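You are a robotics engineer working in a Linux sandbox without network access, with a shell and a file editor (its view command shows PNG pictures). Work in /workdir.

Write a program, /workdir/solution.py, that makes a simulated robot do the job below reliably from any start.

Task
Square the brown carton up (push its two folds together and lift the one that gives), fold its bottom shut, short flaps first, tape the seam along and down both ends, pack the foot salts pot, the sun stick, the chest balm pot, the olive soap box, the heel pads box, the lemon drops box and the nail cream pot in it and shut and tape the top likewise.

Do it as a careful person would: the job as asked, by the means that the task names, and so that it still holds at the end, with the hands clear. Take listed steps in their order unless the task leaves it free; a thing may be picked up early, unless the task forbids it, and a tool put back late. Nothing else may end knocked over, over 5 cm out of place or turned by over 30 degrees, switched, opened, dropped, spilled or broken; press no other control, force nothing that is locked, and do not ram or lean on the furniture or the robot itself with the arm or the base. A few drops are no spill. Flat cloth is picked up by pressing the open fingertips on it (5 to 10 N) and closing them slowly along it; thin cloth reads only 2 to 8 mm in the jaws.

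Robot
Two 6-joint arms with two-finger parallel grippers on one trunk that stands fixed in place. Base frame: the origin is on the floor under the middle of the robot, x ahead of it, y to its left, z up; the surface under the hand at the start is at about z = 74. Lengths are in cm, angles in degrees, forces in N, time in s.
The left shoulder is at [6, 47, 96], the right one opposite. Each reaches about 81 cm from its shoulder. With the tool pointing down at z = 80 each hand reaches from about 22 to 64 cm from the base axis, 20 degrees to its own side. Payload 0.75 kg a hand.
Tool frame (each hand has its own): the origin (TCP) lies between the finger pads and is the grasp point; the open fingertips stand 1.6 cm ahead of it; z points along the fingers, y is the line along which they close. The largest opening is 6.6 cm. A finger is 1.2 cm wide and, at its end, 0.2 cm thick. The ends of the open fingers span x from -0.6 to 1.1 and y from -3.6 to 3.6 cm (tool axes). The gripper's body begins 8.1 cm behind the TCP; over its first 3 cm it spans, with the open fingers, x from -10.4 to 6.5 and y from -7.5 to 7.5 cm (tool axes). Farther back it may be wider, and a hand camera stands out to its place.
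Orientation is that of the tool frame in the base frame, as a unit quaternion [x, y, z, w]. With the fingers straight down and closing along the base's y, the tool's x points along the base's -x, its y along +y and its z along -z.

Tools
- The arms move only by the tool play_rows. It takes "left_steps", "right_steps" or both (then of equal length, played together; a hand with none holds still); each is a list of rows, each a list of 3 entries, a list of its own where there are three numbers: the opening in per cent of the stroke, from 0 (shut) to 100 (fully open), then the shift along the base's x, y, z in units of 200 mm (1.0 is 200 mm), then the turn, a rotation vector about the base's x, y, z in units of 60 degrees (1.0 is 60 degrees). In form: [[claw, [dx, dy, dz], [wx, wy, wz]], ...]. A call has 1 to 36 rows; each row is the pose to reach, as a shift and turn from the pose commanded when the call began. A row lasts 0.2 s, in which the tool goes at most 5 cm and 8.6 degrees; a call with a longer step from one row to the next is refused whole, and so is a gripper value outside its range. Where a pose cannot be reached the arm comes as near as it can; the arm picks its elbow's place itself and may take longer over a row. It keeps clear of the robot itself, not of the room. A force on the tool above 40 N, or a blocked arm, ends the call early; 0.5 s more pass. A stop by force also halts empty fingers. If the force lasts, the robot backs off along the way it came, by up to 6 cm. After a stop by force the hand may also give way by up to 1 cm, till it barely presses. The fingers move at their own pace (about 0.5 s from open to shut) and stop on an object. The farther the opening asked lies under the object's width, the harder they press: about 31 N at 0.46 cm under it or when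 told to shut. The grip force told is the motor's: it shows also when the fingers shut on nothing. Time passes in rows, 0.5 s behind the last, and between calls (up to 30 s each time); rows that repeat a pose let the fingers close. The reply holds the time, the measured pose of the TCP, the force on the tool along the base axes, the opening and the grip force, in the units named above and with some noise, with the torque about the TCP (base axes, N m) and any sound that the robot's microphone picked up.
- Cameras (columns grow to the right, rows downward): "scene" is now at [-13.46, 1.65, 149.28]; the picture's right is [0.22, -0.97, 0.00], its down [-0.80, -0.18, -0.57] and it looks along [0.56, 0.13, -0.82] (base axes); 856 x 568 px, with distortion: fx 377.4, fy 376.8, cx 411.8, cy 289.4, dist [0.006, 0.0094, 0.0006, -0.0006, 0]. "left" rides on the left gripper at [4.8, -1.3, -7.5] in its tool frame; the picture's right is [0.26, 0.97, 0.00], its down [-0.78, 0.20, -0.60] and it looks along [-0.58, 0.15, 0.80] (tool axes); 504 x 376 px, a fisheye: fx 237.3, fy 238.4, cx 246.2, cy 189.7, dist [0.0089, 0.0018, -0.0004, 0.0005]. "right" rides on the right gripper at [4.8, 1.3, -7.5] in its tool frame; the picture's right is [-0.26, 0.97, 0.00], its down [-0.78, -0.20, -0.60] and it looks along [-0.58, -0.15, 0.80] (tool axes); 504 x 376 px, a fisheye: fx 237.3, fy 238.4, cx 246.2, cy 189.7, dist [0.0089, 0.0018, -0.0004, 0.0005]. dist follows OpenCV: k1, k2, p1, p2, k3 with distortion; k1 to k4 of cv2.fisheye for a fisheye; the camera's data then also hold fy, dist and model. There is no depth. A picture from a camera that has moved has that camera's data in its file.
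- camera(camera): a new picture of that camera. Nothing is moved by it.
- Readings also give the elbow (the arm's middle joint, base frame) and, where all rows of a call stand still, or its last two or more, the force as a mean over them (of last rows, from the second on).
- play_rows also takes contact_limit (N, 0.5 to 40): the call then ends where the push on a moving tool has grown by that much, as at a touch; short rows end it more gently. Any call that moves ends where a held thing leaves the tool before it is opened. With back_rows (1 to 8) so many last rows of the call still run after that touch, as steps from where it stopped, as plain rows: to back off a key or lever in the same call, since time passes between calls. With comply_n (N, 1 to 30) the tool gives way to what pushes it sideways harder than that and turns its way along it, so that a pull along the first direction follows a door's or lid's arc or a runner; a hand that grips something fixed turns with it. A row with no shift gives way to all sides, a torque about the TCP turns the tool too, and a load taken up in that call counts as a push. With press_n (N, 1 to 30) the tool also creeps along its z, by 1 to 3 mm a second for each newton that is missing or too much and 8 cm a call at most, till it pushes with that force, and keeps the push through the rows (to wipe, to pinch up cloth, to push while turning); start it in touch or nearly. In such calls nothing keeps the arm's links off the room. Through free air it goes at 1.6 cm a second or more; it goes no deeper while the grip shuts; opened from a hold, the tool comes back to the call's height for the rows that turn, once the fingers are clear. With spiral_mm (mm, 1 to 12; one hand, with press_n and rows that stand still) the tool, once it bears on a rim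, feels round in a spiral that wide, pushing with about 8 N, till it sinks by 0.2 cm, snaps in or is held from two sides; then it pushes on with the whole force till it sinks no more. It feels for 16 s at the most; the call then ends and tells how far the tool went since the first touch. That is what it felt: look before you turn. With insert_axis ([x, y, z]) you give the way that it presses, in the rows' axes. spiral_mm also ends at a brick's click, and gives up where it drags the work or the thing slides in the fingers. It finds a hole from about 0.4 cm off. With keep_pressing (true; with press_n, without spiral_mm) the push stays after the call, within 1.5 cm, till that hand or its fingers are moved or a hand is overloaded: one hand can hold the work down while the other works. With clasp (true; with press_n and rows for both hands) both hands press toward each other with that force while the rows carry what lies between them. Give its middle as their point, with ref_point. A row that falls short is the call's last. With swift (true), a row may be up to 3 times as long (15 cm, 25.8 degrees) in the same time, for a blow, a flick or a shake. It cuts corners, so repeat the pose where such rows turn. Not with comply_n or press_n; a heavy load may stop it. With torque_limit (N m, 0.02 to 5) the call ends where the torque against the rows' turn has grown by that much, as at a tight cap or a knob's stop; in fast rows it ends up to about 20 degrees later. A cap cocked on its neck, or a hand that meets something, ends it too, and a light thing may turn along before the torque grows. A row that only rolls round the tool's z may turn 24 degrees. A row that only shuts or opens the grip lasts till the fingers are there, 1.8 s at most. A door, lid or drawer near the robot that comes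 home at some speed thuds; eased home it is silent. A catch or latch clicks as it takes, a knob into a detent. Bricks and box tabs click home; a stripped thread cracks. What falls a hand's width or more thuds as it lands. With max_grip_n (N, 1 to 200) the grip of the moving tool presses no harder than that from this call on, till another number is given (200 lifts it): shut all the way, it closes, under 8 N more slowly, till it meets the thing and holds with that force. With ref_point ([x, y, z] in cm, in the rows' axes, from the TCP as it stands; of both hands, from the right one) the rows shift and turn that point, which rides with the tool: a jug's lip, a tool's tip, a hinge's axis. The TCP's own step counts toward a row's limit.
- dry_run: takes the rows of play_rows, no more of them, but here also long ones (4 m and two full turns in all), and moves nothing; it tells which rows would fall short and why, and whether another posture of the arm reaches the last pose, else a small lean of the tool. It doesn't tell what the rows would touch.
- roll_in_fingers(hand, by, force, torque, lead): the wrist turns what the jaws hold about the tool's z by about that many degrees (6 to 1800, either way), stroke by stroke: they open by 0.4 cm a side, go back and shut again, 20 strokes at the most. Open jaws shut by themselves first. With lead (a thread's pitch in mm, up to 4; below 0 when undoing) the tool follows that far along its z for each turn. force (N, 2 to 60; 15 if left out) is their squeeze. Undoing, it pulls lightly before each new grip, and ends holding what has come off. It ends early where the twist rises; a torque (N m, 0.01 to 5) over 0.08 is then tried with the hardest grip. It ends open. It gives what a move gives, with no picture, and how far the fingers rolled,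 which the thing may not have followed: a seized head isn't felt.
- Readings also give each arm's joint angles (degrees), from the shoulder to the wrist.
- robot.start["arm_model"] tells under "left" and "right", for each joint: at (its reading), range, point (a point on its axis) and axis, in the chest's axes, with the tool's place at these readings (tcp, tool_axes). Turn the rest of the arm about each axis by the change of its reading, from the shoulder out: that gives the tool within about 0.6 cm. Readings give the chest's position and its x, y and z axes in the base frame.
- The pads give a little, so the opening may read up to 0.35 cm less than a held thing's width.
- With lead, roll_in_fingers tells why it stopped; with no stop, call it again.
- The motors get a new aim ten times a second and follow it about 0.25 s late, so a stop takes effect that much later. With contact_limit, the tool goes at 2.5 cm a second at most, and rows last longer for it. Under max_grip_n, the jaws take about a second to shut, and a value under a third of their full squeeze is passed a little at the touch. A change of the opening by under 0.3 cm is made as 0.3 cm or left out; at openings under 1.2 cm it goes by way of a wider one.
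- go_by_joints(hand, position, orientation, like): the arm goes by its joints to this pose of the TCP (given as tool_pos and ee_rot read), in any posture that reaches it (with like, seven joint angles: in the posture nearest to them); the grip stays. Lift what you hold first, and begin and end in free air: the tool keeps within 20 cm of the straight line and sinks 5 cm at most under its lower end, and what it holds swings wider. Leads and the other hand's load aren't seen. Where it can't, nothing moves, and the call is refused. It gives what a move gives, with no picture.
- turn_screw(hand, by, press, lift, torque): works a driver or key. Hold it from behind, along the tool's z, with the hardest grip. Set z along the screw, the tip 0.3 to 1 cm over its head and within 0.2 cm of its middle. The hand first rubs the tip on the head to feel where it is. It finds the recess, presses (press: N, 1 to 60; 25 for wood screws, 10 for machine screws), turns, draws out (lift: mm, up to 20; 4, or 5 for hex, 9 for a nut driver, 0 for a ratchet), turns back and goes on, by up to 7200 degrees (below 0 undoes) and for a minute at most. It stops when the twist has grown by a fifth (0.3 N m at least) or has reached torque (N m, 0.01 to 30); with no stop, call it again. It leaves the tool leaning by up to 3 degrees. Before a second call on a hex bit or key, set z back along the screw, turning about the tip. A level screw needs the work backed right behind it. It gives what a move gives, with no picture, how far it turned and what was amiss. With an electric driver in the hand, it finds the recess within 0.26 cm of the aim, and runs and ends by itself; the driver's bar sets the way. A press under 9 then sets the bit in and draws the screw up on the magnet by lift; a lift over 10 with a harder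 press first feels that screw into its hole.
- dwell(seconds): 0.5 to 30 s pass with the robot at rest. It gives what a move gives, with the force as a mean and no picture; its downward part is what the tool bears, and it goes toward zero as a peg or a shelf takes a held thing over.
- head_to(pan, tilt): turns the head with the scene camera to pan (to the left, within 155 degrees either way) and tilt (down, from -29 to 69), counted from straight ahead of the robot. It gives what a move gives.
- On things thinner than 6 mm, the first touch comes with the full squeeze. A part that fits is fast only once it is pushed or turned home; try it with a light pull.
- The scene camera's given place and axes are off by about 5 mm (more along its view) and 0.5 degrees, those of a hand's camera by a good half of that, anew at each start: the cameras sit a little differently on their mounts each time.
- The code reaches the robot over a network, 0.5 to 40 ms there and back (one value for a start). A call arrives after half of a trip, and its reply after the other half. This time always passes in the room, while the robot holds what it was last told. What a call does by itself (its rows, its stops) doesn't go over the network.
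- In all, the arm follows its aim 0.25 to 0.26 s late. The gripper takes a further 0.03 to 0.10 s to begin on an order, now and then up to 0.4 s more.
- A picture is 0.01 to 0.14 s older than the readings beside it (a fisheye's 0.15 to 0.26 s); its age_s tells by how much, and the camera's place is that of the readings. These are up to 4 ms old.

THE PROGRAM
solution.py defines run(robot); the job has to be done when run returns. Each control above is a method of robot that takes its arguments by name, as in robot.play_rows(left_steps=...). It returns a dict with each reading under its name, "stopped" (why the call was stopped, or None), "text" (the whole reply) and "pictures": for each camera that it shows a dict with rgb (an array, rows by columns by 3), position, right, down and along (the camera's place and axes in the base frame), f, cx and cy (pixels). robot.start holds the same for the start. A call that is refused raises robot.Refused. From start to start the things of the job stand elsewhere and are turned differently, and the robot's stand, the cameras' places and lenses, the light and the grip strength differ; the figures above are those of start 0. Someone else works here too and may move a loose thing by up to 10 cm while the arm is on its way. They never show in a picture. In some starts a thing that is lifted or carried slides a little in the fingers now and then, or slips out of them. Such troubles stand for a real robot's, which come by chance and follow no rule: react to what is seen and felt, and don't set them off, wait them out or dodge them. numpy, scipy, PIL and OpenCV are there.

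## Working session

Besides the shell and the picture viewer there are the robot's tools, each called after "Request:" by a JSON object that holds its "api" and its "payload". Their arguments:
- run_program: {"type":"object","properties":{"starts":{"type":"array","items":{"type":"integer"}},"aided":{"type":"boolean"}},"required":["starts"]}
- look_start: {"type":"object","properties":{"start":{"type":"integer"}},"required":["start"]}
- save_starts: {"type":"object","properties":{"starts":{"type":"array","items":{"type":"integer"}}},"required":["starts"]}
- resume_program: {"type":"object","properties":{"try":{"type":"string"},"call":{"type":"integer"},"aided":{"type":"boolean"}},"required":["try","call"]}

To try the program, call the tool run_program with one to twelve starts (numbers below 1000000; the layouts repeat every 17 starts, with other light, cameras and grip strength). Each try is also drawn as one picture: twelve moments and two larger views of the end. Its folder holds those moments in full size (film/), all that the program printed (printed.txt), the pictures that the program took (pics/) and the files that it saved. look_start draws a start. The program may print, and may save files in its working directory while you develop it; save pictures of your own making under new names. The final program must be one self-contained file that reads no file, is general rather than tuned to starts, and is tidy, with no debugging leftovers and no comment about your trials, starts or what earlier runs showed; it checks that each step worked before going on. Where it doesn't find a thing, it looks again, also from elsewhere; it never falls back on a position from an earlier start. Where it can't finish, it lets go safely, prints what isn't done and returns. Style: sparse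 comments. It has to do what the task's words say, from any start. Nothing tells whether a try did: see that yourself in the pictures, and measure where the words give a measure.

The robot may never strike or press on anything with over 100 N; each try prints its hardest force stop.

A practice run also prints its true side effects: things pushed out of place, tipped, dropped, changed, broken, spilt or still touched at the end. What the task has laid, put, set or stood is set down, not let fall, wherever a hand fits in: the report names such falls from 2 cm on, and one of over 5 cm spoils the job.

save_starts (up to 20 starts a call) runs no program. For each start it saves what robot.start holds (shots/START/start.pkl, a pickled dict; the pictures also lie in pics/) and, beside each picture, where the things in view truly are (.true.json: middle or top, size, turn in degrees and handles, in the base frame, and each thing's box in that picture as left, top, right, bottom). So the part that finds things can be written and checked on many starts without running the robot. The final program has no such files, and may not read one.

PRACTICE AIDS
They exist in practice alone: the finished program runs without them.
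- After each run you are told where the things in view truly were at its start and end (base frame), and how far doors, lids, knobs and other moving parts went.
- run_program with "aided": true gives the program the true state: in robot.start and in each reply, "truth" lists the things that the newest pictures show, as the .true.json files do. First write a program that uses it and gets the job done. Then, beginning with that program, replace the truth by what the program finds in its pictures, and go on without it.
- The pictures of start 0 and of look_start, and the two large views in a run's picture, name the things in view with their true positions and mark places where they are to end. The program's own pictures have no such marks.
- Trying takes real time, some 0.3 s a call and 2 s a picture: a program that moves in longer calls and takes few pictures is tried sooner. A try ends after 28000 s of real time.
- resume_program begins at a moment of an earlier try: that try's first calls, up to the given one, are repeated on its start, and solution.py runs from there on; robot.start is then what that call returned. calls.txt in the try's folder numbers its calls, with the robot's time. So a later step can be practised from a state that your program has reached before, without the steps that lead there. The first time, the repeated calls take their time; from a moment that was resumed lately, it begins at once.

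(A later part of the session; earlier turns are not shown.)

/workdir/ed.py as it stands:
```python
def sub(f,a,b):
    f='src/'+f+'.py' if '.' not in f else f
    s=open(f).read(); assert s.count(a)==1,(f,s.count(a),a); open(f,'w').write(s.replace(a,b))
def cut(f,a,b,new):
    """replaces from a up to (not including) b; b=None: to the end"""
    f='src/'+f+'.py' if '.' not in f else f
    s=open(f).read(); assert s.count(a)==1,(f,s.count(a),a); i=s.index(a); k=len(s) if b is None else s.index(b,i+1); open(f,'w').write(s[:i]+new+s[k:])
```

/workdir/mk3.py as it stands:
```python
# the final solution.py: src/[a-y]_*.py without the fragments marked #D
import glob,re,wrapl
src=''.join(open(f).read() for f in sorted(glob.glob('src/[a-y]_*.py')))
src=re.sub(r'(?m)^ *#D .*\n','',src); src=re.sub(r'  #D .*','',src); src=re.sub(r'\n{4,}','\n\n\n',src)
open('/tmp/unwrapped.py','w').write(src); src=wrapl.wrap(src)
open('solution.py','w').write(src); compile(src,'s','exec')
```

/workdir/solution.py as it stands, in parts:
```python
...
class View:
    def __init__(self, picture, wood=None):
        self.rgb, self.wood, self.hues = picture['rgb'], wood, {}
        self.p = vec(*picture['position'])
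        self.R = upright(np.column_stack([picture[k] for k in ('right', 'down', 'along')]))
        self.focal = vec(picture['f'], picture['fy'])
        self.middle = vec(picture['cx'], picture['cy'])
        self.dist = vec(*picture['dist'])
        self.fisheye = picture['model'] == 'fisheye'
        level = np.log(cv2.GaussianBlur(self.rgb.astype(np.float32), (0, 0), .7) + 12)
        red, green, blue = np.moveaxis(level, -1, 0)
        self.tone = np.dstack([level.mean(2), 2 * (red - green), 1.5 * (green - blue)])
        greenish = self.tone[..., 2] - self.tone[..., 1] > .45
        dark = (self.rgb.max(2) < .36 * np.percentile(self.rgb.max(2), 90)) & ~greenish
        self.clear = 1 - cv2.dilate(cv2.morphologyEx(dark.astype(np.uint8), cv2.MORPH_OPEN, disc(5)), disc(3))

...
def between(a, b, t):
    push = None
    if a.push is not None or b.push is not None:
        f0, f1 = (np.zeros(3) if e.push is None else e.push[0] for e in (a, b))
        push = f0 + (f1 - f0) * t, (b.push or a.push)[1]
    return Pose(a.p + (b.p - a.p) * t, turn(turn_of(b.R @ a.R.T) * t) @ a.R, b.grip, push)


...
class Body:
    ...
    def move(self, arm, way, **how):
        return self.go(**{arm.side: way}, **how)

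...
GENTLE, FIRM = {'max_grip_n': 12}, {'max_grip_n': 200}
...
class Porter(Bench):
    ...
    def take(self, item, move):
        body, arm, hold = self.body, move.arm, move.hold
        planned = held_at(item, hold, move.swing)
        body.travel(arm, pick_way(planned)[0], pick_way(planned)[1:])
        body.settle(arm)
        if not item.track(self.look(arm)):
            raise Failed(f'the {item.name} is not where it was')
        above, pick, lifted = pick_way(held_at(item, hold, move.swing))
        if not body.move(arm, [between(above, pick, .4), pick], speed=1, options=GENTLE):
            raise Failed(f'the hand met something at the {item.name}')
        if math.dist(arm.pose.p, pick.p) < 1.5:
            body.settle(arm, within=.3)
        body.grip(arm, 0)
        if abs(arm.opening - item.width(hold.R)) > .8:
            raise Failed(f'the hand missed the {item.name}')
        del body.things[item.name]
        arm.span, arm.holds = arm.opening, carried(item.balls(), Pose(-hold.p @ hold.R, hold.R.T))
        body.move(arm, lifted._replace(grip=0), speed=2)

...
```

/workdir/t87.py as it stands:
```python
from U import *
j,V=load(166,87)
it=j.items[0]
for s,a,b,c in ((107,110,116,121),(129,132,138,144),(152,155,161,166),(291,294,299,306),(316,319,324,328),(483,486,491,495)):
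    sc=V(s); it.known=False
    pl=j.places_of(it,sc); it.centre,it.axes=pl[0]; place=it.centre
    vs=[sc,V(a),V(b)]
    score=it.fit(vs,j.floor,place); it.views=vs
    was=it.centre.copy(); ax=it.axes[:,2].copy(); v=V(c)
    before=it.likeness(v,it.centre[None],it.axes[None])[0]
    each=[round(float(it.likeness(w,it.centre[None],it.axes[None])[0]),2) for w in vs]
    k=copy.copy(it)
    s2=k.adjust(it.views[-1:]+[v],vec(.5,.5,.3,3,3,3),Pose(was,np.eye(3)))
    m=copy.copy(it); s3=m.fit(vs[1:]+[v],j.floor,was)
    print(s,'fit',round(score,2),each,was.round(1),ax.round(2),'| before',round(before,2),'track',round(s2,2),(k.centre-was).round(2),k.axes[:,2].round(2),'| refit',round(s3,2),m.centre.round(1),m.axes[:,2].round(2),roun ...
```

View /workdir/v/b.png

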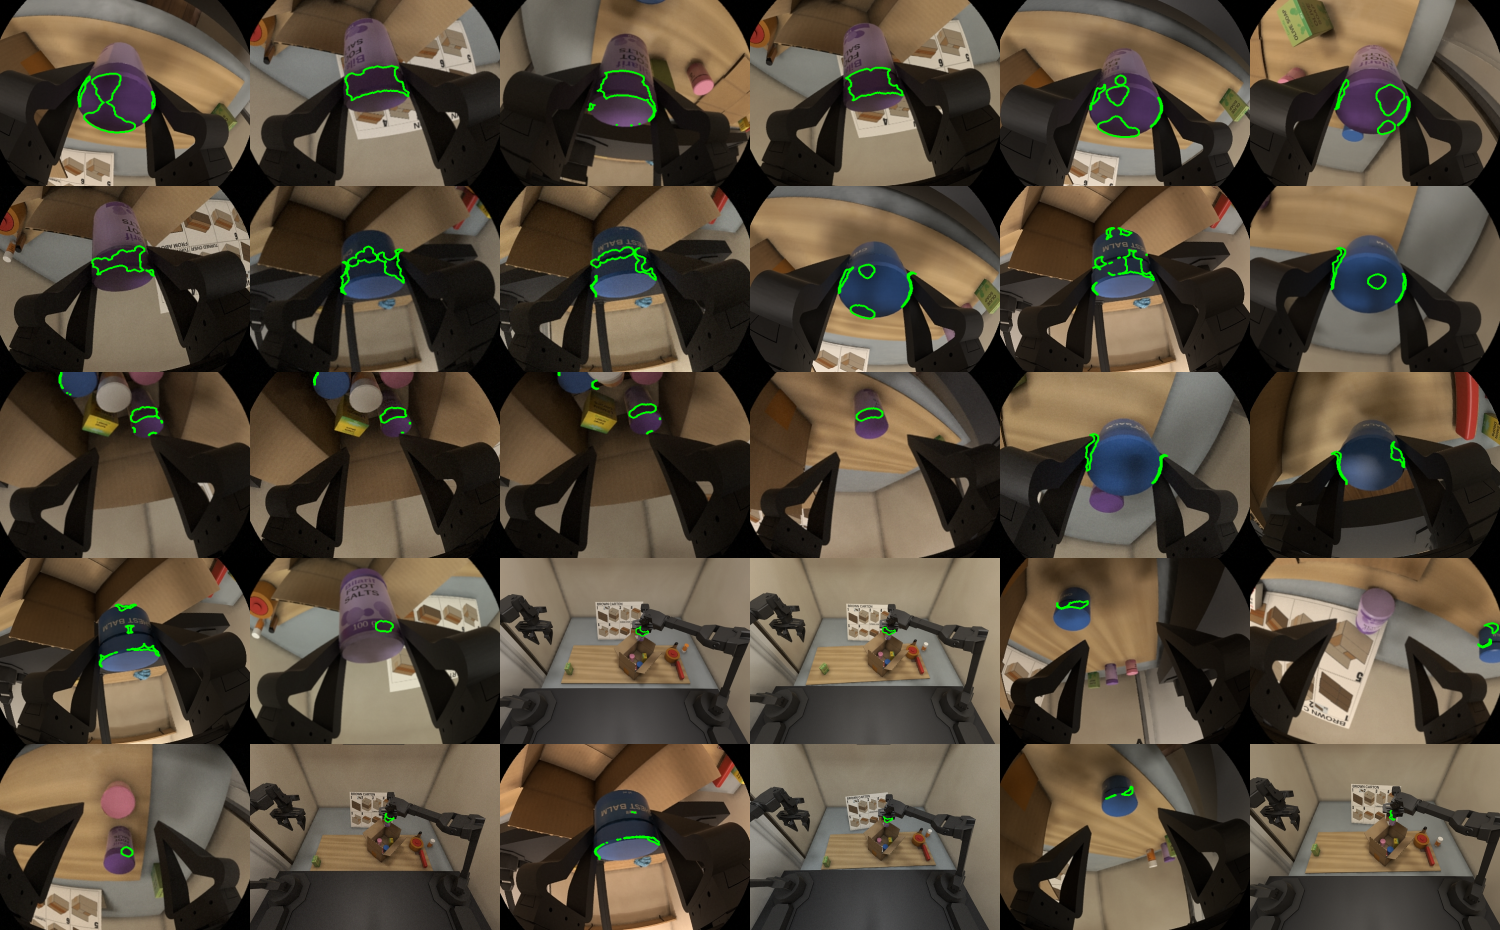

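```bash
cd /workdir && python - <<'E'
from ed import *
sub('b_space',"""        greenish = self.tone[..., 2] - self.tone[..., 1] > .45
        dark = (self.rgb.max(2) < .36 * np.percentile(self.rgb.max(2), 90)) & ~greenish
""","""        greenish, bluish = self.tone[..., 2] - self.tone[..., 1] > .45, self.tone[..., 2] < -.3
        dark = (self.rgb.max(2) < .36 * np.percentile(self.rgb.max(2), 90)) & ~greenish & ~bluish
""")
sub('h_goods',"""body.move(arm, [between(above, pick, .4), pick], speed=1, options=GENTLE)""","""body.move(arm, [between(above, pick, share) for share in (.4, .84, .9, .94, .97)] + [pick], speed=1, options=GENTLE)""")
E
cat L.py | head -20; python mk3.py && python unused.py; python t87.py | tail -6; awk '{ if (length($0)>m) m=length($0) } END {print m}' solution.py old/solution_166.py; awk 'length($0)>130' solution.py | wc -l; diff solution.py old/solution_166.py; ls t*.py | tr '\n' ' '
```

```text
import glob
import re
exec(re.sub(r'(?m)^( *)#D ',r'\1',''.join(open(f).read() for f in sorted(glob.glob('/workdir/src/[a-y]_*.py')))).replace('  #D ','; '))
CALL0=0
exec(open('/workdir/src/dev.py').read())
print=say
from PIL import Image
from mont import mont
def shots(run):
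    run=glob.glob(f'/workdir/runs/{str(run).zfill(3)}*')[0]; out=[]
    with open(run+'/shots.pkl','rb') as f:
        while True:
            try: n,tag,cam,c,tr,r=pickle.load(f)
            except EOFError: return out
            c['rgb']=cv2.imdecode(c['rgb'],1); out.append((n,tag,cam,c,tr,r))
import tools
def view(S,target=(36,-9,92),f=700,w=504,h=376,cols=3):
    mont([tools.upright(s[3],list(target),f=f,w=w,h=h) if s[2]=='scene' else Image.fromarray(s[3]['rgb']).resize((w,h)) for s in S],'/workdir/v/a.png',cols,labels=[f'{s[0]} {s[1]}' for s in S])
HAND=np.array([(0,3.6,1.6),(0,-3.6,1.6)]+[(x,y,z) for x in (-2.5,2.5) for y in (-7.5,7.5) for z in (-8.1,-11)]+[(6.5,y,z) for y in (-2,2) for z in (-7.5,-11)]+[(-10.4,y,z) for y in (-3,3) for z in (-9,-15)]+[(x,y,-20) for x in (-4,4) for y in (-4,4)])
def clear(P):
unused local gun_likeness score 1124
unused local gun_likeness score 1126
unused def run 2819
[(100, 279), (110, 124), (120, 6), (130, 0), (140, 0), (150, 0)]
107 fit 1.38 [1.83, 1.52, 1.02] [55.9 -3.2 76.6] [ 0.97  0.19 -0.17] | before 0.7 track 1.37 [0.34 0.47 0.01] [ 0.97  0.19 -0.17] | refit 1.1 [56.  -2.7 76.7] [ 0.97  0.2  -0.16] 1.35
129 fit 1.37 [1.83, 1.52, 0.99] [55.9 -3.2 76.6] [ 0.97  0.18 -0.16] | before 0.72 track 1.26 [0.3  0.46 0.02] [ 0.97  0.19 -0.17] | refit 1.07 [56.  -2.8 76.8] [ 0.97  0.2  -0.16] 1.22
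152 fit 1.36 [1.85, 1.4, 1.08] [55.9 -3.1 76.6] [ 0.97  0.2  -0.16] | before 0.75 track 1.23 [0.3  0.35 0.01] [ 0.97  0.19 -0.17] | refit 1.06 [56.  -2.8 76.7] [ 0.96  0.21 -0.16] 1.14
291 fit 1.16 [1.85, 1.9, -0.1] [56.  -3.1 76.5] [-0.97 -0.19  0.12] | before -0.7 track -0.69 [ 0.09  0.1  -0.14] [-0.96 -0.23  0.14] | refit 0.3 [55.8 -3.4 76.7] [ 0.98  0.18 -0.12] -0.7
316 fit 1.36 [1.84, 1.42, 1.06] [55.9 -3.1 76.6] [-0.97 -0.2   0.17] | before 0.7 track 1.13 [ 0.3   0.31 -0.  ] [-0.96 -0.19  0.18] | refit 1.03 [56.  -2.8 76.7] [-0.97 -0.19  0.17] 1.07
483 fit 1.37 [1.85, 1.42, 1.07] [55.9 -3.1 76.6] [ 0.97  0.2  -0.16] | before 0.85 track 1.33 [ 0.29  0.38 -0.02] [ 0.97  0.19 -0.17] | refit 1.09 [56.  -2.8 76.7] [ 0.96  0.21 -0.16] 1.25
127
0
213,214c213,214
<         greenish, bluish = self.tone[..., 2] - self.tone[..., 1] > .45, self.tone[..., 2] < -.3
<         dark = (self.rgb.max(2) < .36 * np.percentile(self.rgb.max(2), 90)) & ~greenish & ~bluish
---
>         greenish = self.tone[..., 2] - self.tone[..., 1] > .45
>         dark = (self.rgb.max(2) < .36 * np.percentile(self.rgb.max(2), 90)) & ~greenish
1655,1656c1655
<         if not body.move(arm, [between(above, pick, share) for share in (.4, .84, .9, .94, .97)] + [pick], speed=1,
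<                          options=GENTLE):
---
>         if not body.move(arm, [between(above, pick, .4), pick], speed=1, options=GENTLE):
t1.py t87.py t87b.py t87c.py t87d.py t87e.py t91.py tools.py 
```

```bash
cd /workdir && python - <<'E'
from ed import *
sub('h_goods',"""        if not body.move(arm, [between(above, pick, share) for share in (.4, .84, .9, .94, .97)] + [pick], speed=1, options=GENTLE)""","""        easing = [between(above, pick, share) for share in (.4, .84, .9, .94, .97)]
        if not body.move(arm, easing + [pick], speed=1, options=GENTLE)""")
E
python mk3.py && python unused.py; diff solution.py old/solution_166.py; cp solution.py old/solution_167.py; cp -r src old/src_167
```

```text
unused local gun_likeness score 1124
unused local gun_likeness score 1126
unused def run 2819
[(100, 278), (110, 123), (120, 6), (130, 0), (140, 0), (150, 0)]
213,214c213,214
<         greenish, bluish = self.tone[..., 2] - self.tone[..., 1] > .45, self.tone[..., 2] < -.3
<         dark = (self.rgb.max(2) < .36 * np.percentile(self.rgb.max(2), 90)) & ~greenish & ~bluish
---
>         greenish = self.tone[..., 2] - self.tone[..., 1] > .45
>         dark = (self.rgb.max(2) < .36 * np.percentile(self.rgb.max(2), 90)) & ~greenish
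1655,1656c1655
<         easing = [between(above, pick, share) for share in (.4, .84, .9, .94, .97)]
<         if not body.move(arm, easing + [pick], speed=1, options=GENTLE):
---
>         if not body.move(arm, [between(above, pick, .4), pick], speed=1, options=GENTLE):
```

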